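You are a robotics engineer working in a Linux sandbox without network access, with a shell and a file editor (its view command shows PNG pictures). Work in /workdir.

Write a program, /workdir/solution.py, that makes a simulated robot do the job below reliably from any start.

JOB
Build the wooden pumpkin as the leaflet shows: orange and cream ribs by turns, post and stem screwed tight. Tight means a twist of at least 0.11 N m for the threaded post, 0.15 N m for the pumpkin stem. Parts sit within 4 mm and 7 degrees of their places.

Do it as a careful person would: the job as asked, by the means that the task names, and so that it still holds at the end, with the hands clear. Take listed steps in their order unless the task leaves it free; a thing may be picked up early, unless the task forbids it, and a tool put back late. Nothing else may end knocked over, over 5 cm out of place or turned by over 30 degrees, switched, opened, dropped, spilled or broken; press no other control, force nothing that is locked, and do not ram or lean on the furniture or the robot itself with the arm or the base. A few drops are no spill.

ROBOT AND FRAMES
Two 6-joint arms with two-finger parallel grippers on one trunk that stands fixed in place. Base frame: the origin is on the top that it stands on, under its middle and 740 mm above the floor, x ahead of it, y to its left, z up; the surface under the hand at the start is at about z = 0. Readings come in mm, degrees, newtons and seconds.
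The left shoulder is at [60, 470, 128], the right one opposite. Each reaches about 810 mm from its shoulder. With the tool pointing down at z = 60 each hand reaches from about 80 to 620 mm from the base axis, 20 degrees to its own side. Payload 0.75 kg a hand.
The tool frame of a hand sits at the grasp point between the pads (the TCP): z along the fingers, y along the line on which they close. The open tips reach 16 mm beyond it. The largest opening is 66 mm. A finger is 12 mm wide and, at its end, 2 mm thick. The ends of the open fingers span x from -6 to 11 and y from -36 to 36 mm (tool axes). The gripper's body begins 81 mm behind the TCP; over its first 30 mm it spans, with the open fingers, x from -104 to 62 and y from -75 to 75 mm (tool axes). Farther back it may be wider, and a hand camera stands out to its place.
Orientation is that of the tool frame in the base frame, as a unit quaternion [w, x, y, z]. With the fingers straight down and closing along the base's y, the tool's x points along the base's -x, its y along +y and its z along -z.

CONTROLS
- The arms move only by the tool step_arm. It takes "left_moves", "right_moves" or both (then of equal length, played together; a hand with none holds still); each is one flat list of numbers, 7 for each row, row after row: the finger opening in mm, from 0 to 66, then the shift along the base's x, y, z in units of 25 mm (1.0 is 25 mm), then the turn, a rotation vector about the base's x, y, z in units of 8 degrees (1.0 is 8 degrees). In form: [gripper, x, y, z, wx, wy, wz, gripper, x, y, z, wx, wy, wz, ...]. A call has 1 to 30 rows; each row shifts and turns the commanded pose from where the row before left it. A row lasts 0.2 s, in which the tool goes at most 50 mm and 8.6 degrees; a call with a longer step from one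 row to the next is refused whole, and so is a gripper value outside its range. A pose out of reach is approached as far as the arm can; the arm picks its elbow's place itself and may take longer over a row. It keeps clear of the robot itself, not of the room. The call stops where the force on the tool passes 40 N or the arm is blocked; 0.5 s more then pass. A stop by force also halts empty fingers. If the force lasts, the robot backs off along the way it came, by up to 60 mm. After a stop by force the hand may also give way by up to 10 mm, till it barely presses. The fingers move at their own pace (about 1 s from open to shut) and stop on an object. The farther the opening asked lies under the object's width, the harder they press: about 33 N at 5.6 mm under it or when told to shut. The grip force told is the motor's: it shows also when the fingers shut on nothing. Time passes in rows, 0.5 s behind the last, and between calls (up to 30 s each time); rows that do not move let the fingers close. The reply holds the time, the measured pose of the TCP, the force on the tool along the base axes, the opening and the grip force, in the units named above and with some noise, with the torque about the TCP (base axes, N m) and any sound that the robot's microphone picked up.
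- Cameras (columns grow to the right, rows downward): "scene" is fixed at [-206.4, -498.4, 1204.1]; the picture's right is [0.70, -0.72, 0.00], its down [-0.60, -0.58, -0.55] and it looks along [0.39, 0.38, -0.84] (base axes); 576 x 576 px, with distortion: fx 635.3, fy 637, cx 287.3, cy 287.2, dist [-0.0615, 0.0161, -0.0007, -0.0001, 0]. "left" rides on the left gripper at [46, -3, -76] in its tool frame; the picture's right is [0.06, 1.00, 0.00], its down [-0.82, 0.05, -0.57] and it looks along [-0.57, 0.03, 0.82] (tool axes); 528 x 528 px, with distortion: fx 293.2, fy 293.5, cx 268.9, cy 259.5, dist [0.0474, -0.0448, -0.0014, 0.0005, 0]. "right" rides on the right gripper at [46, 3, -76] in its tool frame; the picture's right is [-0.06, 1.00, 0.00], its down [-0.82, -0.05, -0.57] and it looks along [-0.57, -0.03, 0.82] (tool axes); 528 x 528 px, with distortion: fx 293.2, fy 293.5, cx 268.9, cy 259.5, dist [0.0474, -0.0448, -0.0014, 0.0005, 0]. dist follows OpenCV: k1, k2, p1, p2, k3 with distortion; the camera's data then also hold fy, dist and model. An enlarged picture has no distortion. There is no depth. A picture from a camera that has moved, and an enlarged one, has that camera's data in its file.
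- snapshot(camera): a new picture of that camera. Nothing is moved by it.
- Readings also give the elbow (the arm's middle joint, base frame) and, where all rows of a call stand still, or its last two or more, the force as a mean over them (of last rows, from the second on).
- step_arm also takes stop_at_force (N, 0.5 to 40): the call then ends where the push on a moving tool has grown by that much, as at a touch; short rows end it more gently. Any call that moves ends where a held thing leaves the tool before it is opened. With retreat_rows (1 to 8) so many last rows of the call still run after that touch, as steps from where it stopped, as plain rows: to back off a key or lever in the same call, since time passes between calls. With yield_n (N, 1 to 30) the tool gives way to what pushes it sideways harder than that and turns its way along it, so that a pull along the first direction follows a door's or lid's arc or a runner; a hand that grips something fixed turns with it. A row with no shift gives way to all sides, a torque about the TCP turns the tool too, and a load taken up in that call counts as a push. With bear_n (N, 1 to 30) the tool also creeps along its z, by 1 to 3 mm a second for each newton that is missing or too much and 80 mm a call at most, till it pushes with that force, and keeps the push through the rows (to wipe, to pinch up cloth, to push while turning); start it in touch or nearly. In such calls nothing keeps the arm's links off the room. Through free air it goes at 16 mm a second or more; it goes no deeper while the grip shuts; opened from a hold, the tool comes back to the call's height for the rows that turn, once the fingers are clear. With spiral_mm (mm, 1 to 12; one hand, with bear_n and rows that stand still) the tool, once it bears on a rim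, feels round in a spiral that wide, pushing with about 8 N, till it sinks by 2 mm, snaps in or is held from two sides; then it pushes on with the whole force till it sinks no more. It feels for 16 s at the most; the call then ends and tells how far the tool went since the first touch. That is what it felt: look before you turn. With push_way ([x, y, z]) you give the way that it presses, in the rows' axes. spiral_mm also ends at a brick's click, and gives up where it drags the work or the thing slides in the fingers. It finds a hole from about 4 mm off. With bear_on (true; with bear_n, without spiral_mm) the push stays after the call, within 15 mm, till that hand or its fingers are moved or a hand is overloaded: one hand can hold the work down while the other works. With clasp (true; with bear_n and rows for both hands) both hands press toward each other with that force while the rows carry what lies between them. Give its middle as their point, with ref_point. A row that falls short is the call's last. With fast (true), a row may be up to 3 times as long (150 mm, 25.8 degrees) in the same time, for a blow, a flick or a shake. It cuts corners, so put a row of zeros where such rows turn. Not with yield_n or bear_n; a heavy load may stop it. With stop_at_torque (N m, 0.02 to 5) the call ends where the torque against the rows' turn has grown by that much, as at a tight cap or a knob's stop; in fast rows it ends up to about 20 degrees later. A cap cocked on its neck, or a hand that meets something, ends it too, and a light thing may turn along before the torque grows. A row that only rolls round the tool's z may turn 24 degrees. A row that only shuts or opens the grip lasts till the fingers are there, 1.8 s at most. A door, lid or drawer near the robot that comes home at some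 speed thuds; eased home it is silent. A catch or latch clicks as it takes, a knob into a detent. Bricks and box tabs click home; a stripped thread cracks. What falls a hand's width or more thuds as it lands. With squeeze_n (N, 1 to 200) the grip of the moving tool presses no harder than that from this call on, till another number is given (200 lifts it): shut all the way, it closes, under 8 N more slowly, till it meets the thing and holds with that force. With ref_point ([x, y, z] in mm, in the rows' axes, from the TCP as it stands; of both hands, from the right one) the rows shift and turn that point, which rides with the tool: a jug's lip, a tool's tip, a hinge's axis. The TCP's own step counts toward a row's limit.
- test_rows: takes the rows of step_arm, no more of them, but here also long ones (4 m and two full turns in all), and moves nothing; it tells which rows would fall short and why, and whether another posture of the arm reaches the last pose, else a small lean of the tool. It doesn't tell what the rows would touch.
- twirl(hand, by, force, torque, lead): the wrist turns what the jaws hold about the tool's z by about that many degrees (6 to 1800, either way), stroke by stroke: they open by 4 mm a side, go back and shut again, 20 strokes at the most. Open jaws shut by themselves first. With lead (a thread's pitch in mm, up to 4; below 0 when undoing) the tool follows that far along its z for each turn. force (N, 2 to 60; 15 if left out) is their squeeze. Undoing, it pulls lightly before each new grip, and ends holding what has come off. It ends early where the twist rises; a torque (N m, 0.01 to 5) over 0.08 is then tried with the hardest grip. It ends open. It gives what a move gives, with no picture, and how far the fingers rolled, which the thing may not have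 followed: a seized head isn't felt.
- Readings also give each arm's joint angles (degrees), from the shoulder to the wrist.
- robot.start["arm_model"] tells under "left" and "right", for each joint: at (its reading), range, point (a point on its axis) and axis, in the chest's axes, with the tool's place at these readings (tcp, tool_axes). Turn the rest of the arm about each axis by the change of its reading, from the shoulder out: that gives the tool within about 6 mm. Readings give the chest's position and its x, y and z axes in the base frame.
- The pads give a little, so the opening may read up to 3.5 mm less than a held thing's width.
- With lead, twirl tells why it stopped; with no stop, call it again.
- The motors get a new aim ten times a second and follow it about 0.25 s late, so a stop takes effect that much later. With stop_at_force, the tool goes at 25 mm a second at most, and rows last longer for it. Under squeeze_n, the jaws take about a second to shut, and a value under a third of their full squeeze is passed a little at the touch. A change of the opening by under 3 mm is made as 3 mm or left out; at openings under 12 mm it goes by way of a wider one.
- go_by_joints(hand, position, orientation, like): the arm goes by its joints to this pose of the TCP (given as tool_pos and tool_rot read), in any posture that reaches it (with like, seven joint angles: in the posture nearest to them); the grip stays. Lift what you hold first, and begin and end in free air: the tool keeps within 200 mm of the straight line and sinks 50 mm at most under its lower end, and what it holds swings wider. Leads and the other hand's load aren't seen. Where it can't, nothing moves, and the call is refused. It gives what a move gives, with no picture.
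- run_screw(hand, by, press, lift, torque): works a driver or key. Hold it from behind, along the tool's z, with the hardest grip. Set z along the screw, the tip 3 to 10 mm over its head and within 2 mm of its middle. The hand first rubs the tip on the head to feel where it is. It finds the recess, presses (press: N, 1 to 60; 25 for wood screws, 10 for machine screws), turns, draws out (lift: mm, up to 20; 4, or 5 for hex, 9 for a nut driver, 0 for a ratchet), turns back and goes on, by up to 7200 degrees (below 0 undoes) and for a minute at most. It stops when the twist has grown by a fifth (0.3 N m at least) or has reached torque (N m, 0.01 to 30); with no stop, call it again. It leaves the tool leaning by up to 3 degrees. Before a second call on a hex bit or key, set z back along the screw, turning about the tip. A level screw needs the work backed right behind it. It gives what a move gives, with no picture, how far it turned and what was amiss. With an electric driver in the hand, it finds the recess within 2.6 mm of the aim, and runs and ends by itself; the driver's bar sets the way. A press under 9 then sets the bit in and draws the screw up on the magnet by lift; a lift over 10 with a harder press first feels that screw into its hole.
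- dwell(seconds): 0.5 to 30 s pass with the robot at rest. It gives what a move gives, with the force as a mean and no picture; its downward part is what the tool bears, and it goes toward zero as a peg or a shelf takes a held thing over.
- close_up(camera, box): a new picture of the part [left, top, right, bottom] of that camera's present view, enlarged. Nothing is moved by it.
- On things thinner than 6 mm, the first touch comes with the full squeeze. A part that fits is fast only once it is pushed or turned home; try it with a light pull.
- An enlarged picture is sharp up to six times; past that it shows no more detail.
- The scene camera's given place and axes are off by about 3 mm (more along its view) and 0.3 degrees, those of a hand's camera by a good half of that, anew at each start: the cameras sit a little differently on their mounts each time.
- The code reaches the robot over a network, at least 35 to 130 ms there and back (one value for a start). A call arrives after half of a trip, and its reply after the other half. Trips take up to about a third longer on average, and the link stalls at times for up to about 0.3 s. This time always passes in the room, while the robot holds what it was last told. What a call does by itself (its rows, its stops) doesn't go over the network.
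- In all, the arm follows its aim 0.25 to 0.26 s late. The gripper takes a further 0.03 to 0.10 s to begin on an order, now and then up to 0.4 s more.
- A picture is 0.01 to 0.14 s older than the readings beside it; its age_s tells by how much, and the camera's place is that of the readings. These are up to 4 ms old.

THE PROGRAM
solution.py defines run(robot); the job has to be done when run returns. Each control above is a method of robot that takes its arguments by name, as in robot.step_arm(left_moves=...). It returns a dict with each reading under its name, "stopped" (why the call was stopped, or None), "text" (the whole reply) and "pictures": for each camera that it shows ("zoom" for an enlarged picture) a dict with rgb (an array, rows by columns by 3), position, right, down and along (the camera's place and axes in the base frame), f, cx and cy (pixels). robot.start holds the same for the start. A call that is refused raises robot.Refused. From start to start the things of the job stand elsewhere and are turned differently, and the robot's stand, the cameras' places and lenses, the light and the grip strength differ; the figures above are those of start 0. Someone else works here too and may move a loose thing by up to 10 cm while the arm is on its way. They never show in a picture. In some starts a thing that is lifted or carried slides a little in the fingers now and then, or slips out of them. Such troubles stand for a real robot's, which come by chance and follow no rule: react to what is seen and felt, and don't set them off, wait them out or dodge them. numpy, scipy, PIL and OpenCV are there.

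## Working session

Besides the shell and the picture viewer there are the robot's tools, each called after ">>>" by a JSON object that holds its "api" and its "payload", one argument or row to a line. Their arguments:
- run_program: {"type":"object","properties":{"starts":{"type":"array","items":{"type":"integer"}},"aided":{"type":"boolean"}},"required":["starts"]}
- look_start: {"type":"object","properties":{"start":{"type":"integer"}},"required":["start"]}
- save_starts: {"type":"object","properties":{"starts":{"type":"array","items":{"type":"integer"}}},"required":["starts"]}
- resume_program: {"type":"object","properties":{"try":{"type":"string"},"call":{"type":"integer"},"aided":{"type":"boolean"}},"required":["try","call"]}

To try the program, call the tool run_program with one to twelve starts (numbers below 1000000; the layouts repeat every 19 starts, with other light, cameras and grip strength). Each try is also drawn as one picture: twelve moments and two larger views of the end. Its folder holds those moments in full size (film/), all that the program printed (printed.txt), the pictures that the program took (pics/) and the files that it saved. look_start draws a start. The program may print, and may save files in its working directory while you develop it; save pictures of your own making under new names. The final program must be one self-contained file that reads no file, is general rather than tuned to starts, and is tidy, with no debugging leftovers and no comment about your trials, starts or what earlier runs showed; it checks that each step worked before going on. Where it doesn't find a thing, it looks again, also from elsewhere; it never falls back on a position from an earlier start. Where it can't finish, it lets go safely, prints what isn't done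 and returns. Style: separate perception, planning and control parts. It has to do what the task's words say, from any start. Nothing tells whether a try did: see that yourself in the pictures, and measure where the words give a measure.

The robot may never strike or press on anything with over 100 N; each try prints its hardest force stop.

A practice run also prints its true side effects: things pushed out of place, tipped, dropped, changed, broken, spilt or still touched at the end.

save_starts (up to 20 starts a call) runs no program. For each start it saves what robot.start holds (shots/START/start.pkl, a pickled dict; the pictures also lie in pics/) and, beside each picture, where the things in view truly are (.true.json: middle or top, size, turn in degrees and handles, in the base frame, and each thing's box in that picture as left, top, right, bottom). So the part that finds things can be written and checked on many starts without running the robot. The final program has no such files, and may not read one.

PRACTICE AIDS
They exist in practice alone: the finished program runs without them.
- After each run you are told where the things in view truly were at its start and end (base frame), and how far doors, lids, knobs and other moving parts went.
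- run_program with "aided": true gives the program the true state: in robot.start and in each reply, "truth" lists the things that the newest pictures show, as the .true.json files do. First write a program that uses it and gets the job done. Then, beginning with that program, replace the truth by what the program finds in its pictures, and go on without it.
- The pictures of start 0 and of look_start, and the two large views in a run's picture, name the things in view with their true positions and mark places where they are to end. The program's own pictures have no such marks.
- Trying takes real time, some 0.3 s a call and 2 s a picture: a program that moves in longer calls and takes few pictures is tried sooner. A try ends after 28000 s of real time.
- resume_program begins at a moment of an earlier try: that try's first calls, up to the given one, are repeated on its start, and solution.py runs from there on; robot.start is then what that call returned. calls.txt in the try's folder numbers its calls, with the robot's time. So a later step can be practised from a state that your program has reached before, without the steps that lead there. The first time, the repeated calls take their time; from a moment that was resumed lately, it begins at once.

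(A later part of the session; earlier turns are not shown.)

>>> {"api": "run_program", "payload": {
  "starts": [31415,92653,58979,323846,264338,327950,288419,716939,937510,582097]
}}

```text
start 31415: the program ran to its end; ended at 1361 s after 1154 calls; force stops 0; side effects: none; picture: runs/071_start31415/film.png
truly, at the start (base frame, mm): round pumpkin base middle [234.0, -21.0, 19.0], turned -101.0 degrees; orange rib middle [495.0, 357.0, 78.0], turned 141.0 degrees; cream rib middle [439.0, 289.0, 78.0], turned 141.0 degrees; orange rib middle [467.0, 323.0, 78.0], turned 141.0 degrees; cream rib middle [458.0, -331.0, 78.0], turned 152.0 degrees; orange rib middle [479.0, -292.0, 78.0], turned 152.0 degrees; cream rib middle [411.0, 255.0, 78.0], turned 141.0 degrees; orange rib middle [437.0, -370.0, 78.0], turned 152.0 degrees; cream rib middle [417.0, -409.0, 78.0], turned 152.0 degrees; green crown middle [257.0, 188.0, 11.0], turned -102.0 degrees; wooden leaf middle [217.0, -286.0, 43.0], turned -165.0 degrees; wooden leaf middle [229.0, -328.0, 43.0], turned -165.0 degrees; threaded post middle [378.0, 225.0, 81.0], turned 51.0 degrees; pumpkin stem middle [228.0, -178.0, 22.0], turned 64.0 degrees; short rib rack middle [442.0, -347.0, 11.0], turned -118.0 degrees; leaf block middle [245.0, -301.0, 11.0], turned -75.0 degrees
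truly, at the end (base frame, mm): round pumpkin base middle [234.0, -21.0, 19.0], turned -101.0 degrees; orange rib middle [199.0, 32.0, 80.0], turned 124.0 degrees; cream rib middle [171.0, -9.0, 80.0], turned 169.0 degrees; orange rib middle [287.0, 14.0, 80.0], turned 34.0 degrees; cream rib middle [221.0, -83.0, 80.0], turned -102.0 degrees; cream rib middle [246.0, 41.0, 80.0], turned 79.0 degrees; orange rib middle [181.0, -56.0, 80.0], turned -147.0 degrees; cream rib middle [296.0, -34.0, 80.0], turned -12.0 degrees; green crown middle [234.0, -21.0, 153.0], turned 125.0 degrees; wooden leaf middle [259.0, -57.0, 184.0], turned -55.0 degrees; wooden leaf middle [208.0, 15.0, 184.0], turned 126.0 degrees; threaded post middle [234.0, -21.0, 99.0], turned 153.0 degrees; pumpkin stem middle [234.0, -21.0, 186.0], turned 55.0 degrees; long rib rack middle [430.0, 295.0, 11.0], turned -130.0 degrees; leaf block middle [244.0, -304.0, 11.0], turned -74.0 degrees; short rib rack middle [437.0, -349.0, 11.0], turned -119.0 degrees
The post is tight: it has borne a twist of 0.25 N m.
The stem is tight: it has borne a twist of 0.21 N m.
The pumpkin is built.

start 92653: the program ran to its end; ended at 1519 s after 1192 calls; force stops 0; side effects: none; picture: runs/071_start92653/film.png
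truly, at the start (base frame, mm): round pumpkin base middle [243.0, -28.0, 19.0], turned -93.0 degrees; orange rib middle [444.0, 391.0, 78.0], turned -157.0 degrees; cream rib middle [478.0, 310.0, 78.0], turned -157.0 degrees; orange rib middle [461.0, 350.0, 78.0], turned -157.0 degrees; cream rib middle [483.0, -374.0, 78.0], turned 165.0 degrees; orange rib middle [494.0, -332.0, 78.0], turned 165.0 degrees; cream rib middle [494.0, 269.0, 78.0], turned -157.0 degrees; orange rib middle [471.0, -417.0, 78.0], turned 165.0 degrees; cream rib middle [460.0, -459.0, 78.0], turned 165.0 degrees; green crown middle [280.0, 140.0, 11.0], turned -65.0 degrees; wooden leaf middle [284.0, -327.0, 43.0], turned 143.0 degrees; wooden leaf middle [257.0, -362.0, 43.0], turned 143.0 degrees; threaded post middle [505.0, 226.0, 81.0], turned 113.0 degrees; pumpkin stem middle [195.0, -245.0, 22.0], turned 99.0 degrees; short rib rack middle [471.0, -394.0, 11.0], turned -105.0 degrees; leaf block middle [289.0, -359.0, 11.0], turned -127.0 degrees
truly, at the end (base frame, mm): round pumpkin base middle [243.0, -28.0, 19.0], turned -93.0 degrees; orange rib middle [290.0, 14.0, 80.0], turned 42.0 degrees; cream rib middle [179.0, -25.0, 80.0], turned 177.0 degrees; orange rib middle [200.0, 19.0, 80.0], turned 132.0 degrees; cream rib middle [239.0, -91.0, 80.0], turned -93.0 degrees; orange rib middle [195.0, -70.0, 80.0], turned -138.0 degrees; cream rib middle [246.0, 35.0, 80.0], turned 87.0 degrees; orange rib middle [285.0, -76.0, 80.0], turned -48.0 degrees; cream rib middle [306.0, -32.0, 80.0], turned -4.0 degrees; green crown middle [243.0, -28.0, 153.0], turned -49.0 degrees; wooden leaf middle [271.0, -62.0, 184.0], turned -49.0 degrees; wooden leaf middle [214.0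, 5.0, 184.0], turned 131.0 degrees; threaded post middle [243.0, -28.0, 99.0], turned 61.0 degrees; pumpkin stem middle [243.0, -28.0, 186.0], turned 123.0 degrees; turkey wing middle [317.0, 820.0, 27.0], turned -180.0 degrees; leaf block middle [288.0, -359.0, 11.0], turned -126.0 degrees
The post is tight: it has borne a twist of 0.23 N m.
The stem is tight: it has borne a twist of 0.24 N m.
The pumpkin is built.

start 58979: the program ran to its end; ended at 1461 s after 1219 calls; force stops 0; side effects: none; picture: runs/071_start58979/film.png
truly, at the start (base frame, mm): round pumpkin base middle [241.0, -21.0, 19.0], turned -103.0 degrees; orange rib middle [259.0, 379.0, 78.0], turned -144.0 degrees; cream rib middle [311.0, 307.0, 78.0], turned -144.0 degrees; orange rib middle [285.0, 343.0, 78.0], turned -144.0 degrees; cream rib middle [372.0, -285.0, 78.0], turned 173.0 degrees; orange rib middle [378.0, -242.0, 78.0], turned 173.0 degrees; cream rib middle [337.0, 272.0, 78.0], turned -144.0 degrees; orange rib middle [367.0, -329.0, 78.0], turned 173.0 degrees; cream rib middle [361.0, -373.0, 78.0], turned 173.0 degrees; green crown middle [250.0, 140.0, 11.0], turned -90.0 degrees; wooden leaf middle [192.0, -281.0, 43.0], turned -172.0 degrees; wooden leaf middle [198.0, -324.0, 43.0], turned -172.0 degrees; threaded post middle [357.0, 232.0, 81.0], turned 126.0 degrees; pumpkin stem middle [209.0, -186.0, 22.0], turned 104.0 degrees; short rib rack middle [363.0, -306.0, 11.0], turned -97.0 degrees; long rib rack middle [306.0, 304.0, 11.0], turned -54.0 degrees
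truly, at the end (base frame, mm): round pumpkin base middle [241.0, -21.0, 19.0], turned -102.0 degrees; orange rib middle [207.0, 32.0, 80.0], turned 122.0 degrees; cream rib middle [179.0, -8.0, 80.0], turned 167.0 degrees; orange rib middle [294.0, 13.0, 80.0], turned 32.0 degrees; cream rib middle [227.0, -83.0, 80.0], turned -102.0 degrees; orange rib middle [187.0, -55.0, 80.0], turned -147.0 degrees; cream rib middle [255.0, 40.0, 80.0], turned 77.0 degrees; orange rib middle [275.0, -75.0, 80.0], turned -58.0 degrees; cream rib middle [303.0, -35.0, 80.0], turned -13.0 degrees; green crown middle [241.0, -21.0, 153.0], turned 122.0 degrees; wooden leaf middle [264.0, -59.0, 184.0], turned -57.0 degrees; wooden leaf middle [217.0, 16.0, 184.0], turned 123.0 degrees; threaded post middle [241.0, -21.0, 99.0], turned -178.0 degrees; pumpkin stem middle [241.0, -21.0, 186.0], turned 97.0 degrees; leaf block middle [218.0, -302.0, 11.0], turned -81.0 degrees; short rib rack middle [359.0, -308.0, 11.0], turned -97.0 degrees
The post is tight: it has borne a twist of 0.28 N m.
The stem is tight: it has borne a twist of 0.27 N m.
The pumpkin is built.

start 323846: the program ran to its end; ended at 1528 s after 1272 calls; force stops 0; side effects: none; picture: runs/071_start323846/film.png
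truly, at the start (base frame, mm): round pumpkin base middle [249.0, -43.0, 19.0], turned -65.0 degrees; orange rib middle [366.0, 402.0, 78.0], turned -144.0 degrees; cream rib middle [418.0, 331.0, 78.0], turned -144.0 degrees; orange rib middle [392.0, 367.0, 78.0], turned -144.0 degrees; cream rib middle [477.0, -382.0, 78.0], turned 153.0 degrees; orange rib middle [497.0, -343.0, 78.0], turned 153.0 degrees; cream rib middle [444.0, 295.0, 78.0], turned -144.0 degrees; orange rib middle [458.0, -421.0, 78.0], turned 153.0 degrees; cream rib middle [438.0, -461.0, 78.0], turned 153.0 degrees; green crown middle [170.0, 175.0, 11.0], turned -90.0 degrees; wooden leaf middle [177.0, -318.0, 43.0], turned -143.0 degrees; wooden leaf middle [203.0, -353.0, 43.0], turned -143.0 degrees; threaded post middle [464.0, 256.0, 81.0], turned 126.0 degrees; pumpkin stem middle [349.0, -212.0, 22.0], turned 97.0 degrees; short rib rack middle [462.0, -399.0, 11.0], turned -117.0 degrees; leaf block middle [209.0, -322.0, 11.0], turned -53.0 degrees
truly, at the end (base frame, mm): round pumpkin base middle [249.0, -42.0, 19.0], turned -65.0 degrees; orange rib middle [308.0, -18.0, 80.0], turned 25.0 degrees; cream rib middle [189.0, -21.0, 80.0], turned 160.0 degrees; orange rib middle [223.0, 15.0, 80.0], turned 115.0 degrees; cream rib middle [228.0, -102.0, 80.0], turned -110.0 degrees; orange rib middle [276.0, -100.0, 80.0], turned -65.0 degrees; cream rib middle [271.0, 17.0, 80.0], turned 70.0 degrees; orange rib middle [192.0, -69.0, 80.0], turned -155.0 degrees; cream rib middle [309.0, -64.0, 80.0], turned -20.0 degrees; green crown middle [248.0, -42.0, 153.0], turned -65.0 degrees; wooden leaf middle [266.0, -82.0, 184.0], turned -65.0 degrees; wooden leaf middle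 [230.0, -2.0, 184.0], turned 115.0 degrees; threaded post middle [249.0, -42.0, 99.0], turned 55.0 degrees; pumpkin stem middle [249.0, -42.0, 186.0], turned 152.0 degrees; leaf block middle [208.0, -323.0, 11.0], turned -52.0 degrees; short rib rack middle [458.0, -399.0, 11.0], turned -117.0 degrees
The post is tight: it has borne a twist of 0.23 N m.
Trouble: the left arm can't go straight there.
Trouble: the orange rib is not where it was.
The stem is tight: it has borne a twist of 0.24 N m.
The pumpkin is built.

start 264338: the program ran to its end; ended at 1444 s after 1209 calls; force stops 0; side effects: none; picture: runs/071_start264338/film.png
truly, at the start (base frame, mm): round pumpkin base middle [249.0, -43.0, 19.0], turned -65.0 degrees; orange rib middle [366.0, 402.0, 78.0], turned -144.0 degrees; cream rib middle [418.0, 331.0, 78.0], turned -144.0 degrees; orange rib middle [392.0, 367.0, 78.0], turned -144.0 degrees; cream rib middle [477.0, -382.0, 78.0], turned 153.0 degrees; orange rib middle [497.0, -343.0, 78.0], turned 153.0 degrees; cream rib middle [444.0, 295.0, 78.0], turned -144.0 degrees; orange rib middle [458.0, -421.0, 78.0], turned 153.0 degrees; cream rib middle [438.0, -461.0, 78.0], turned 153.0 degrees; green crown middle [170.0, 175.0, 11.0], turned -90.0 degrees; wooden leaf middle [177.0, -318.0, 43.0], turned -143.0 degrees; wooden leaf middle [203.0, -353.0, 43.0], turned -143.0 degrees; threaded post middle [464.0, 256.0, 81.0], turned 126.0 degrees; pumpkin stem middle [349.0, -212.0, 22.0], turned 97.0 degrees; long rib rack middle [412.0, 327.0, 11.0], turned -54.0 degrees; leaf block middle [209.0, -322.0, 11.0], turned -53.0 degrees
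truly, at the end (base frame, mm): round pumpkin base middle [249.0, -42.0, 19.0], turned -65.0 degrees; orange rib middle [193.0, -71.0, 80.0], turned -155.0 degrees; cream rib middle [190.0, -20.0, 80.0], turned 160.0 degrees; orange rib middle [223.0, 15.0, 80.0], turned 116.0 degrees; cream rib middle [228.0, -101.0, 80.0], turned -110.0 degrees; orange rib middle [307.0, -15.0, 80.0], turned 25.0 degrees; cream rib middle [271.0, 17.0, 80.0], turned 70.0 degrees; orange rib middle [276.0, -99.0, 80.0], turned -65.0 degrees; cream rib middle [309.0, -64.0, 80.0], turned -20.0 degrees; green crown middle [248.0, -42.0, 153.0], turned -63.0 degrees; wooden leaf middle [268.0, -82.0, 184.0], turned -63.0 degrees; wooden leaf middle [228.0, -3.0, 184.0], turned 117.0 degrees; threaded post middle [249.0, -42.0, 99.0], turned 51.0 degrees; pumpkin stem middle [249.0, -42.0, 186.0], turned 149.0 degrees; leaf block middle [210.0, -323.0, 11.0], turned -53.0 degrees; short rib rack middle [460.0, -399.0, 11.0], turned -117.0 degrees
The post is tight: it has borne a twist of 0.22 N m.
The stem is tight: it has borne a twist of 0.26 N m.
The pumpkin is built.

start 327950: the program ran to its end; ended at 1537 s after 1363 calls; force stops 0; side effects: none; picture: runs/071_start327950/film.png
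truly, at the start (base frame, mm): round pumpkin base middle [249.0, -43.0, 19.0], turned -65.0 degrees; orange rib middle [366.0, 402.0, 78.0], turned -144.0 degrees; cream rib middle [418.0, 331.0, 78.0], turned -144.0 degrees; orange rib middle [392.0, 367.0, 78.0], turned -144.0 degrees; cream rib middle [477.0, -382.0, 78.0], turned 153.0 degrees; orange rib middle [497.0, -343.0, 78.0], turned 153.0 degrees; cream rib middle [444.0, 295.0, 78.0], turned -144.0 degrees; orange rib middle [458.0, -421.0, 78.0], turned 153.0 degrees; cream rib middle [438.0, -461.0, 78.0], turned 153.0 degrees; green crown middle [170.0, 175.0, 11.0], turned -90.0 degrees; wooden leaf middle [203.0, -353.0, 43.0], turned -143.0 degrees; threaded post middle [464.0, 256.0, 81.0], turned 126.0 degrees; pumpkin stem middle [349.0, -212.0, 22.0], turned 97.0 degrees; long rib rack middle [412.0, 327.0, 11.0], turned -54.0 degrees; leaf block middle [209.0, -322.0, 11.0], turned -53.0 degrees; pumpkin leaflet middle [686.0, -66.0, 133.0], turned -89.0 degrees
truly, at the end (base frame, mm): round pumpkin base middle [250.0, -45.0, 19.0], turned -66.0 degrees; orange rib middle [192.0, -71.0, 80.0], turned -156.0 degrees; cream rib middle [190.0, -22.0, 80.0], turned 160.0 degrees; orange rib middle [224.0, 13.0, 80.0], turned 114.0 degrees; cream rib middle [227.0, -104.0, 80.0], turned -111.0 degrees; orange rib middle [307.0, -19.0, 80.0], turned 24.0 degrees; cream rib middle [272.0, 14.0, 80.0], turned 69.0 degrees; orange rib middle [275.0, -103.0, 80.0], turned -66.0 degrees; cream rib middle [309.0, -68.0, 80.0], turned -21.0 degrees; green crown middle [249.0, -44.0, 153.0], turned -65.0 degrees; wooden leaf middle [268.0, -84.0, 184.0], turned -65.0 degrees; wooden leaf middle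 [230.0, -4.0, 184.0], turned 115.0 degrees; threaded post middle [250.0, -45.0, 99.0], turned 40.0 degrees; pumpkin stem middle [250.0, -45.0, 186.0], turned 132.0 degrees; short rib rack middle [459.0, -399.0, 11.0], turned -118.0 degrees; turkey wing middle [267.0, 820.0, 27.0], turned -180.0 degrees
The post is tight: it has borne a twist of 0.21 N m.
Trouble: the orange rib does not sit right.
The stem is tight: it has borne a twist of 0.30 N m.
The pumpkin is built.

start 288419: the program ran to its end; ended at 1874 s after 1457 calls; force stops 0; side effects: none; picture: runs/071_start288419/film.png
truly, at the start (base frame, mm): round pumpkin base middle [188.0, 44.0, 19.0], turned -106.0 degrees; orange rib middle [400.0, 390.0, 78.0], turned -167.0 degrees; cream rib middle [420.0, 304.0, 78.0], turned -167.0 degrees; orange rib middle [410.0, 347.0, 78.0], turned -167.0 degrees; cream rib middle [423.0, -301.0, 78.0], turned 146.0 degrees; orange rib middle [448.0, -265.0, 78.0], turned 146.0 degrees; cream rib middle [430.0, 261.0, 78.0], turned -167.0 degrees; orange rib middle [398.0, -337.0, 78.0], turned 146.0 degrees; cream rib middle [373.0, -373.0, 78.0], turned 146.0 degrees; green crown middle [156.0, 246.0, 11.0], turned -118.0 degrees; wooden leaf middle [152.0, -240.0, 43.0], turned -165.0 degrees; wooden leaf middle [163.0, -283.0, 43.0], turned -165.0 degrees; threaded post middle [434.0, 217.0, 81.0], turned 103.0 degrees; pumpkin stem middle [226.0, -137.0, 22.0], turned 91.0 degrees; short rib rack middle [405.0, -315.0, 11.0], turned -124.0 degrees; long rib rack middle [414.0, 302.0, 11.0], turned -77.0 degrees
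truly, at the end (base frame, mm): round pumpkin base middle [188.0, 43.0, 19.0], turned -106.0 degrees; orange rib middle [157.0, 99.0, 80.0], turned 120.0 degrees; cream rib middle [127.0, 61.0, 80.0], turned 165.0 degrees; orange rib middle [243.0, 74.0, 80.0], turned 30.0 degrees; cream rib middle [249.0, 29.0, 80.0], turned -16.0 degrees; orange rib middle [219.0, -12.0, 80.0], turned -61.0 degrees; cream rib middle [205.0, 104.0, 80.0], turned 74.0 degrees; orange rib middle [132.0, 12.0, 80.0], turned -151.0 degrees; cream rib middle [170.0, -18.0, 80.0], turned -105.0 degrees; green crown middle [188.0, 43.0, 153.0], turned -59.0 degrees; wooden leaf middle [211.0, 5.0, 184.0], turned -59.0 degrees; wooden leaf middle [159.0, 72.0, 27.0], turned -162.0 degrees; threaded post middle [188.0, 43.0, 99.0], turned 180.0 degrees; pumpkin stem middle [188.0, 43.0, 186.0], turned 70.0 degrees; leaf pane middle [280.0, -839.0, 66.0], turned 0.0 degrees; leaf pane middle [280.0, -887.0, 66.0], turned 0.0 degrees
The post is tight: it has borne a twist of 0.21 N m.
Trouble: the right hand missed the stem.
Trouble: the stem is not where it was.
The stem is tight: it has borne a twist of 0.26 N m.
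Trouble: the right arm can't go straight there.
Trouble: the leaf is not where it was.
Trouble: no hand can take the leaf to its place.
Trouble: no hand can take the leaf to its place.
Trouble: no hand can take the leaf to its place.
Trouble: no hand can take the leaf to its place.
Trouble: no hand can take the leaf to its place.
Not done: leaf 2, the last look.

start 716939: the program ran to its end; ended at 1453 s after 1203 calls; force stops 0; side effects: none; picture: runs/071_start716939/film.png
truly, at the start (base frame, mm): round pumpkin base middle [236.0, -41.0, 19.0], turned -71.0 degrees; orange rib middle [451.0, 400.0, 78.0], turned -156.0 degrees; cream rib middle [487.0, 319.0, 78.0], turned -156.0 degrees; orange rib middle [469.0, 360.0, 78.0], turned -156.0 degrees; cream rib middle [437.0, -299.0, 78.0], turned 171.0 degrees; orange rib middle [444.0, -256.0, 78.0], turned 171.0 degrees; cream rib middle [505.0, 279.0, 78.0], turned -156.0 degrees; orange rib middle [430.0, -342.0, 78.0], turned 171.0 degrees; cream rib middle [423.0, -386.0, 78.0], turned 171.0 degrees; green crown middle [307.0, 140.0, 11.0], turned -59.0 degrees; wooden leaf middle [168.0, -264.0, 43.0], turned -163.0 degrees; wooden leaf middle [181.0, -306.0, 43.0], turned -163.0 degrees; threaded post middle [517.0, 236.0, 81.0], turned 114.0 degrees; pumpkin stem middle [287.0, -211.0, 22.0], turned 84.0 degrees; short rib rack middle [427.0, -320.0, 11.0], turned -99.0 degrees; leaf block middle [197.0, -278.0, 11.0], turned -73.0 degrees
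truly, at the end (base frame, mm): round pumpkin base middle [236.0, -41.0, 19.0], turned -71.0 degrees; orange rib middle [296.0, -20.0, 80.0], turned 19.0 degrees; cream rib middle [179.0, -13.0, 80.0], turned 154.0 degrees; orange rib middle [216.0, 19.0, 80.0], turned 108.0 degrees; cream rib middle [293.0, -69.0, 80.0], turned -27.0 degrees; orange rib middle [256.0, -101.0, 80.0], turned -71.0 degrees; cream rib middle [264.0, 16.0, 80.0], turned 64.0 degrees; orange rib middle [176.0, -61.0, 80.0], turned -161.0 degrees; cream rib middle [208.0, -98.0, 80.0], turned -116.0 degrees; green crown middle [237.0, -41.0, 153.0], turned -69.0 degrees; wooden leaf middle [252.0, -82.0, 184.0], turned -69.0 degrees; wooden leaf middle [220.0, 0.0, 184.0], turned 111.0 degrees; threaded post middle [236.0, -41.0, 99.0], turned 49.0 degrees; pumpkin stem middle [236.0, -41.0, 186.0], turned 149.0 degrees; leaf pane middle [330.0, -939.0, 66.0], turned 0.0 degrees; leaf pane middle [330.0, -987.0, 66.0], turned 0.0 degrees
The post is tight: it has borne a twist of 0.27 N m.
The stem is tight: it has borne a twist of 0.24 N m.
The pumpkin is built.

start 937510: the program ran to its end; ended at 1428 s after 1211 calls; force stops 0; side effects: none; picture: runs/071_start937510/film.png
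truly, at the start (base frame, mm): round pumpkin base middle [236.0, -41.0, 19.0], turned -71.0 degrees; orange rib middle [451.0, 400.0, 78.0], turned -156.0 degrees; cream rib middle [487.0, 319.0, 78.0], turned -156.0 degrees; orange rib middle [469.0, 360.0, 78.0], turned -156.0 degrees; cream rib middle [437.0, -299.0, 78.0], turned 171.0 degrees; orange rib middle [444.0, -256.0, 78.0], turned 171.0 degrees; cream rib middle [505.0, 279.0, 78.0], turned -156.0 degrees; orange rib middle [430.0, -342.0, 78.0], turned 171.0 degrees; cream rib middle [423.0, -386.0, 78.0], turned 171.0 degrees; green crown middle [307.0, 140.0, 11.0], turned -59.0 degrees; wooden leaf middle [168.0, -264.0, 43.0], turned -163.0 degrees; wooden leaf middle [181.0, -306.0, 43.0], turned -163.0 degrees; threaded post middle [517.0, 236.0, 81.0], turned 114.0 degrees; pumpkin stem middle [287.0, -211.0, 22.0], turned 84.0 degrees; long rib rack middle [481.0, 317.0, 11.0], turned -66.0 degrees; leaf block middle [197.0, -278.0, 11.0], turned -73.0 degrees
truly, at the end (base frame, mm): round pumpkin base middle [237.0, -41.0, 19.0], turned -71.0 degrees; orange rib middle [216.0, 19.0, 80.0], turned 109.0 degrees; cream rib middle [179.0, -13.0, 80.0], turned 154.0 degrees; orange rib middle [296.0, -20.0, 80.0], turned 18.0 degrees; cream rib middle [208.0, -97.0, 80.0], turned -116.0 degrees; orange rib middle [176.0, -61.0, 80.0], turned -161.0 degrees; cream rib middle [265.0, 16.0, 80.0], turned 64.0 degrees; orange rib middle [257.0, -100.0, 80.0], turned -71.0 degrees; cream rib middle [293.0, -69.0, 80.0], turned -26.0 degrees; green crown middle [237.0, -41.0, 153.0], turned -71.0 degrees; wooden leaf middle [251.0, -83.0, 184.0], turned -71.0 degrees; wooden leaf middle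 [222.0, 1.0, 184.0], turned 109.0 degrees; threaded post middle [237.0, -41.0, 99.0], turned 49.0 degrees; pumpkin stem middle [237.0, -41.0, 186.0], turned 158.0 degrees; leaf block middle [196.0, -279.0, 11.0], turned -73.0 degrees; short rib rack middle [424.0, -320.0, 11.0], turned -99.0 degrees
The post is tight: it has borne a twist of 0.23 N m.
The stem is tight: it has borne a twist of 0.27 N m.
The pumpkin is built.

start 582097: the program ran to its end; ended at 1446 s after 1194 calls; force stops 0; side effects: none; picture: runs/071_start582097/film.png
truly, at the start (base frame, mm): round pumpkin base middle [215.0, -22.0, 19.0], turned -99.0 degrees; orange rib middle [389.0, 449.0, 78.0], turned -155.0 degrees; cream rib middle [427.0, 369.0, 78.0], turned -155.0 degrees; orange rib middle [408.0, 409.0, 78.0], turned -155.0 degrees; cream rib middle [478.0, -256.0, 78.0], turned -152.0 degrees; orange rib middle [457.0, -217.0, 78.0], turned -152.0 degrees; cream rib middle [446.0, 329.0, 78.0], turned -155.0 degrees; orange rib middle [499.0, -295.0, 78.0], turned -152.0 degrees; cream rib middle [519.0, -334.0, 78.0], turned -152.0 degrees; green crown middle [372.0, 173.0, 11.0], turned -118.0 degrees; wooden leaf middle [138.0, -204.0, 43.0], turned -174.0 degrees; wooden leaf middle [143.0, -247.0, 43.0], turned -174.0 degrees; threaded post middle [458.0, 287.0, 81.0], turned 115.0 degrees; pumpkin stem middle [371.0, -104.0, 22.0], turned 93.0 degrees; short rib rack middle [482.0, -279.0, 11.0], turned -62.0 degrees; long rib rack middle [421.0, 366.0, 11.0], turned -65.0 degrees
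truly, at the end (base frame, mm): round pumpkin base middle [214.0, -22.0, 19.0], turned -99.0 degrees; orange rib middle [176.0, 29.0, 80.0], turned 126.0 degrees; cream rib middle [151.0, -12.0, 80.0], turned 171.0 degrees; orange rib middle [265.0, 15.0, 80.0], turned 36.0 degrees; cream rib middle [204.0, -84.0, 80.0], turned -99.0 degrees; orange rib middle [252.0, -73.0, 80.0], turned -54.0 degrees; cream rib middle [224.0, 41.0, 80.0], turned 81.0 degrees; orange rib middle [164.0, -61.0, 80.0], turned -144.0 degrees; cream rib middle [277.0, -31.0, 80.0], turned -9.0 degrees; green crown middle [214.0, -21.0, 153.0], turned -54.0 degrees; wooden leaf middle [188.0, 15.0, 184.0], turned 126.0 degrees; wooden leaf middle [239.0, -57.0, 184.0], turned -54.0 degrees; threaded post middle [214.0, -22.0, 99.0], turned 176.0 degrees; pumpkin stem middle [214.0, -22.0, 186.0], turned 49.0 degrees; leaf pane middle [280.0, -889.0, 66.0], turned 0.0 degrees; leaf pane middle [280.0, -937.0, 66.0], turned 0.0 degrees
The post is tight: it has borne a twist of 0.21 N m.
The stem is tight: it has borne a twist of 0.22 N m.
The pumpkin is built.
```

```bash
cd /workdir && md5sum solution.py old/final_v2.py && wc -l src/*.py && ls runs | tail -15 && ls runs/071_start288419 && cat runs/071_start288419/printed.txt
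```

```text
149fd06954cc8b75da182778a568e408  solution.py
149fd06954cc8b75da182778a568e408  old/final_v2.py
    97 src/a_math.py
   155 src/b_shapes.py
    60 src/c_kit.py
   279 src/d_vision.py
   166 src/e_search.py
   170 src/f_world.py
   110 src/g_kinematics.py
   214 src/h_planning.py
   241 src/i_control.py
   320 src/j_eyes.py
   168 src/k_cell.py
   440 src/l_hands.py
   162 src/m_job.py
    10 src/z_run.py
  2592 total
070_start1025
070_start1026
070_start1027
070_start1028
070_start1044
071_start264338
071_start288419
071_start31415
071_start323846
071_start327950
071_start582097
071_start58979
071_start716939
071_start92653
071_start937510
calls.txt
film
film.png
pics
printed.txt
solution.py
The post is tight: it has borne a twist of 0.21 N m.
Trouble: the right hand missed the stem.
Trouble: the stem is not where it was.
The stem is tight: it has borne a twist of 0.26 N m.
Trouble: the right arm can't go straight there.
Trouble: the leaf is not where it was.
Trouble: no hand can take the leaf to its place.
Trouble: no hand can take the leaf to its place.
Trouble: no hand can take the leaf to its place.
Trouble: no hand can take the leaf to its place.
Trouble: no hand can take the leaf to its place.
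Not done: leaf 2, the last look.
```

```bash
cd /workdir && cat src/i_control.py
```

```text
# =====================================================================================
# Control: moving one arm
# =====================================================================================

class Trouble(Exception):
    """A step did not work."""


class Stop(Trouble):
    """The robot has ended a move early."""


class Arm:
    """Moves one arm. Poses and postures are true ones; the joints' play is taken up ahead of each move."""
    USUAL_PLAY = np.array([0.25, 0.5, 0.3, 0.05, 0.05, 0.2])
    SAG = np.array([0, 0.14, 0.13, 0.5, 0.5, 0])
    SHIFTS = np.mgrid[-1:1.01:0.2, -1:1.01:0.2, -1:1.01:0.2].reshape(3, -1).T
    ROWS, ROW_MM, ROW_DEGREES = 30, 34.0, 7.0

    def __init__(self, robot, side):
        self.robot, self.side, start = robot, side, robot.start
        self.nominal = Chain(start["arm_model"][side], np.array(start["chest position"]))
        mount = inverse(self._read_pose(start)) @ picture_pose(start["pictures"][side])
        self.calibration = Calibration(self.nominal, mount)
        self.chain, self.tool, self.fix = self.calibration.chain, Frame(np.eye(4)), np.eye(4)
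        self.pads, self.eye = Frame(np.eye(4), self.tool), Frame(np.eye(4), self.tool)
        self.part = self.grasp = None
        self.opening, self.most_play = OPEN, self.USUAL_PLAY
        self._note(start)
        self._rebase()

    def _read_pose(self, reply):
        w, x, y, z = reply[f"{self.side}_tool_rot"]
        return pose(Rotation.from_quat([x, y, z, w]).as_matrix(), reply[f"{self.side}_tool_pos"])

    def _note(self, reply):
        self.gap = reply[f"{self.side}_opening"]
        self.read = self.nominal.solve(self._read_pose(reply))
        self.refresh()

    def _rebase(self):
        """Guess the robot's command, which was set anew, from the readings."""
        self.command, self.in_step = self.read - self.SAG * self.chain.loads(self.read), False
        self.wanted, self.play, self.owed = self.read, np.zeros(6), np.zeros(6)

    def fall_in_step(self):
        """Make the guessed command the robot's own, so that single joints can be moved alone. Needs free air."""
        if not self.in_step:
            self._rebase()
            tool = self.nominal.tool(self.command)
            try:
                self._check(self.robot.go_by_joints(
                    hand=self.side, position=tool[:3, 3].tolist(), like=np.insert(self.command, 2, 0).tolist(),
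                    orientation=np.roll(Rotation.from_matrix(tool[:3, :3]).as_quat(), 1).tolist()))
                self.in_step = True
            except self.robot.Refused:
                pass

    def refresh(self):
        self.joints = self.calibration.true(self.read)
        self.tool.local, self.eye.local = self.fix @ self.chain.tool(self.joints), self.calibration.mount

    def keep_fit(self):
        """Keep what a fit has found of the tool's pose, for the moves nearby."""
        self.fix = self.tool.local @ inverse(self.chain.tool(self.joints))

    def balls(self):
        balls = arm_balls(self.chain, self.joints, self.gap)
        return placed(balls, self.fix)

    def follow(self, path, room=None, pace=1.0):
        """Go through a dense row of postures, slowly at its ends and where there is little room."""
        tools = self.chain.tool(path)
        turns = Rotation.from_matrix(tools[1:, :3, :3] @ np.swapaxes(tools[:-1, :3, :3], 1, 2)).magnitude() / DEG
        steps = np.maximum(length(np.diff(tools[:, :3, 3], axis=0)), turns * self.ROW_MM / self.ROW_DEGREES) + 1e-6
        gone = np.cumsum(steps) - steps / 2
        speeds = np.minimum(pace * self.ROW_MM, 4 + 0.6 * np.minimum(gone, steps.sum() - gone))
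        if room is not None:
            speeds = np.minimum(speeds, np.maximum(6, 1.1 * minimum_filter1d(room, 15)[1:]))
        times = np.r_[0, np.cumsum(steps / speeds)]
        moments = np.linspace(0, times[-1], int(times[-1]) + 2)[1:]
        postures = self.calibration.read(np.array([np.interp(moments, times, joint) for joint in path.T]).T)
        self.ease()
        for group in np.array_split(postures, 1 + len(postures) // (self.ROWS - 1)):
            self._play([self._row(posture) for posture in group] + [self._row(group[-1])])

    def _row(self, wanted):
        play = np.clip(self.play + 6 * (wanted - self.wanted), -self.most_play, self.most_play)
        command = self.command + wanted - self.wanted + play - self.play
        self.wanted, self.play = wanted, play
        return self._row_to(command)

    def _row_to(self, command):
        before, after = self.nominal.tool([self.command, command])
        self.command = command
        spin = Rotation.from_matrix(after[:3, :3] @ before[:3, :3].T).as_rotvec() / DEG
        return [self.opening, *(after[:3, 3] - before[:3, 3]) / 25, *spin / 8]

    def _play(self, rows):
        try:
            reply = self.robot.step_arm(**{f"{self.side}_moves": [float(value) for row in rows for value in row]})
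        except self.robot.Refused as refusal:
            self._rebase()
            raise Trouble(f"the {self.side} arm refused a move: {refusal}") from None
        return self._check(reply)

    def _check(self, reply):
        self._note(reply)
        short = any("out of reach" in key for key in reply)
        if reply["stopped"] or short:
            self._rebase()
        if self.part and not self.holding():
            raise Trouble(f"the {self.part.name} slipped out of the {self.side} hand")
        if reply["stopped"] or short:
            raise Stop(f"the {self.side} arm stopped: {reply['stopped'] or 'out of reach'}")
        return reply

    def holding(self):
        return self.gap > self.grasp.width - max(3.5, 0.3 * self.grasp.width)

    def grip(self, opening):
        if opening != self.opening:
            self.opening = opening
            self._play([[opening, 0, 0, 0, 0, 0, 0]])

    def take(self, part, grasp):
        """Shut the fingers on a part, which rides on the hand from then on."""
        self.grip(0.0)
        self.grasp = grasp
        if not self.holding() or self.gap > grasp.width + 3:
            self.grip(opening_for(grasp))
            raise Trouble(f"the {self.side} hand missed the {part.name}")
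        self.part, self.pads.local = part, np.eye(4)
        part.frame.parent, part.frame.local = self.pads, inverse(grasp.place)

    def let_go(self):
        self.part = None
        self.grip(opening_for(self.grasp))

    def in_hand(self):
        """The pose of the held part in the tool frame."""
        return self.pads.local @ self.part.frame.local

    def held_grasp(self):
        return self.grasp._replace(place=inverse(self.in_hand()))

    def slide(self, place, pace=0.4):
        """Take the tool straight to a pose."""
        path = straight(self.chain, self.chain.tool(self.joints), inverse(self.fix) @ place)
        room = self.chain.room(path)
        if room.min() < min(room[0], -2.5) or np.abs(np.diff(path, axis=0)).max() > 20:
            raise Trouble(f"the {self.side} arm can't go straight there")
        self.follow(path, pace=pace)

    def _joint_slopes(self):
        """How far the commanded joints turn for each mm that the command shifts."""
        start = self.nominal.tool(self.command)
        return self.nominal.solve(np.array([shift(*way) @ start for way in np.eye(3)])) - self.command

    def _point_slopes(self, point):
        """How far a point of the tool goes for each degree of each joint."""
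        links = self.chain.links(self.joints)
        return np.cross(self.chain.axes(links), carry(links[5], point) - links[:, :3, 3]) * DEG

    def _shift_command(self, by):
        self.command = self.nominal.solve(shift(*by) @ self.nominal.tool(self.command))
        self._play([[self.opening, *by / 25, 0, 0, 0], [self.opening] + [0] * 6])
        self.wanted = self.read

    def creep(self, step, point=(0, 0, 0), free=False):
        """Shift a point of the tool by a few mm, by that shift of the command which gets it there despite the play.

        What a blocked tool fails to do is owed, and makes it press. In `free` air the step tells how large the play is.
        """
        joint_slopes, point_slopes, by = self._joint_slopes(), self._point_slopes(point), np.array(step, float)
        for span in (10, 2):
            shifts = by + span * self.SHIFTS
            strains = self.play + shifts @ joint_slopes
            moves = strains - np.clip(strains, -self.most_play, self.most_play)
            best = np.argmin(length(moves @ point_slopes - step) ** 2 + 0.004 * length(shifts - step) ** 2)
            by = shifts[best]
        before, swing = self.read, (strains[best] - moves[best] - self.play) / self.most_play
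        self.play = strains[best] - moves[best]
        self._shift_command(by)
        short = moves[best] - (self.read - before)
        blocked = not free and (self.read - before) @ point_slopes @ step < 0.5 * length(step) ** 2
        self.owed = (self.owed + short) * blocked
        if free:
            self.play = self.play / self.most_play
            self.most_play = np.clip(self.most_play + 0.5 * short * swing / (swing ** 2 + 2), 0.03, 1.0)
            self.play = self.play * self.most_play

    def overtravel(self):
        """How many mm lower the tool would be if nothing held it up."""
        return -self.owed @ self._point_slopes((0, 0, 0))[:, 2]

    def touch_down(self, most=9.0):
        """Go on along the fingers till their tips rest lightly on something."""
        start = self.tool.world()
        for depth in np.arange(1.5, most + 1, 1.5):
            miss = carry(start, depth * UP) - self.tool.world()[:3, 3]
            self.creep(miss * min(1, 2 / length(miss)))
            if self.overtravel() > 2:
                break
        self.ease()

    def ease(self):
        """Take most of the pressure off."""
        by, strain = -0.5 * self.owed @ self._point_slopes((0, 0, 0)), self.play + self.owed
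        self.owed, self.wanted = np.zeros(6), self.read
        if length(by) > 1.5:
            self.play = np.clip(strain + by @ self._joint_slopes(), -self.most_play, self.most_play)
            self._shift_command(by)

    def roll(self, to, step=20.0):
        """Turn the last joint alone to an angle. Gives the torque that it then bears, friction included."""
        count = int(abs(to - self.command[5]) / step) + 1
        commands = [np.r_[self.command[:5], angle] for angle in np.linspace(self.command[5], to, count + 1)[1:]]
        reply = self._play([[self.opening, 0, 0, 0, *self._row_to(command)[4:]] for command in commands])
        return -self.tool.world()[:3, 2] @ reply[f"{self.side}_ft_torque"]

    def glide(self, goal, point=(0, 0, 0), within=0.6, stride=3.0, free=True):
        """Take a point of the tool to a goal nearby, in small steps on the straight line, unless it is held up."""
        start = carry(self.tool.world(), point)
        count = int(length(goal - start) / stride) + 1
        for part in [*np.arange(1, count) / count, *np.ones(6)]:
            miss = start + part * (goal - start) - carry(self.tool.world(), point)
            if part == 1 and length(miss * [1, 1, 0.5]) < within:
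                return
            self.creep(miss * min(1, 1.5 * stride / length(miss)), point, free)
            if self.overtravel() > 3:
                return

    def settle(self, place, point=(0, 0, 0), within=0.6):
        """Bring the tool to a pose nearby, most precisely at one of its points."""
        off = to_twist(inverse(self.tool.world()) @ place)
        if length(off[3:]) > 1.3 or length(off[:3]) > 12:
            self.slide(place, pace=0.25)
        self.glide(carry(place, point), point, within, stride=6.0)
```

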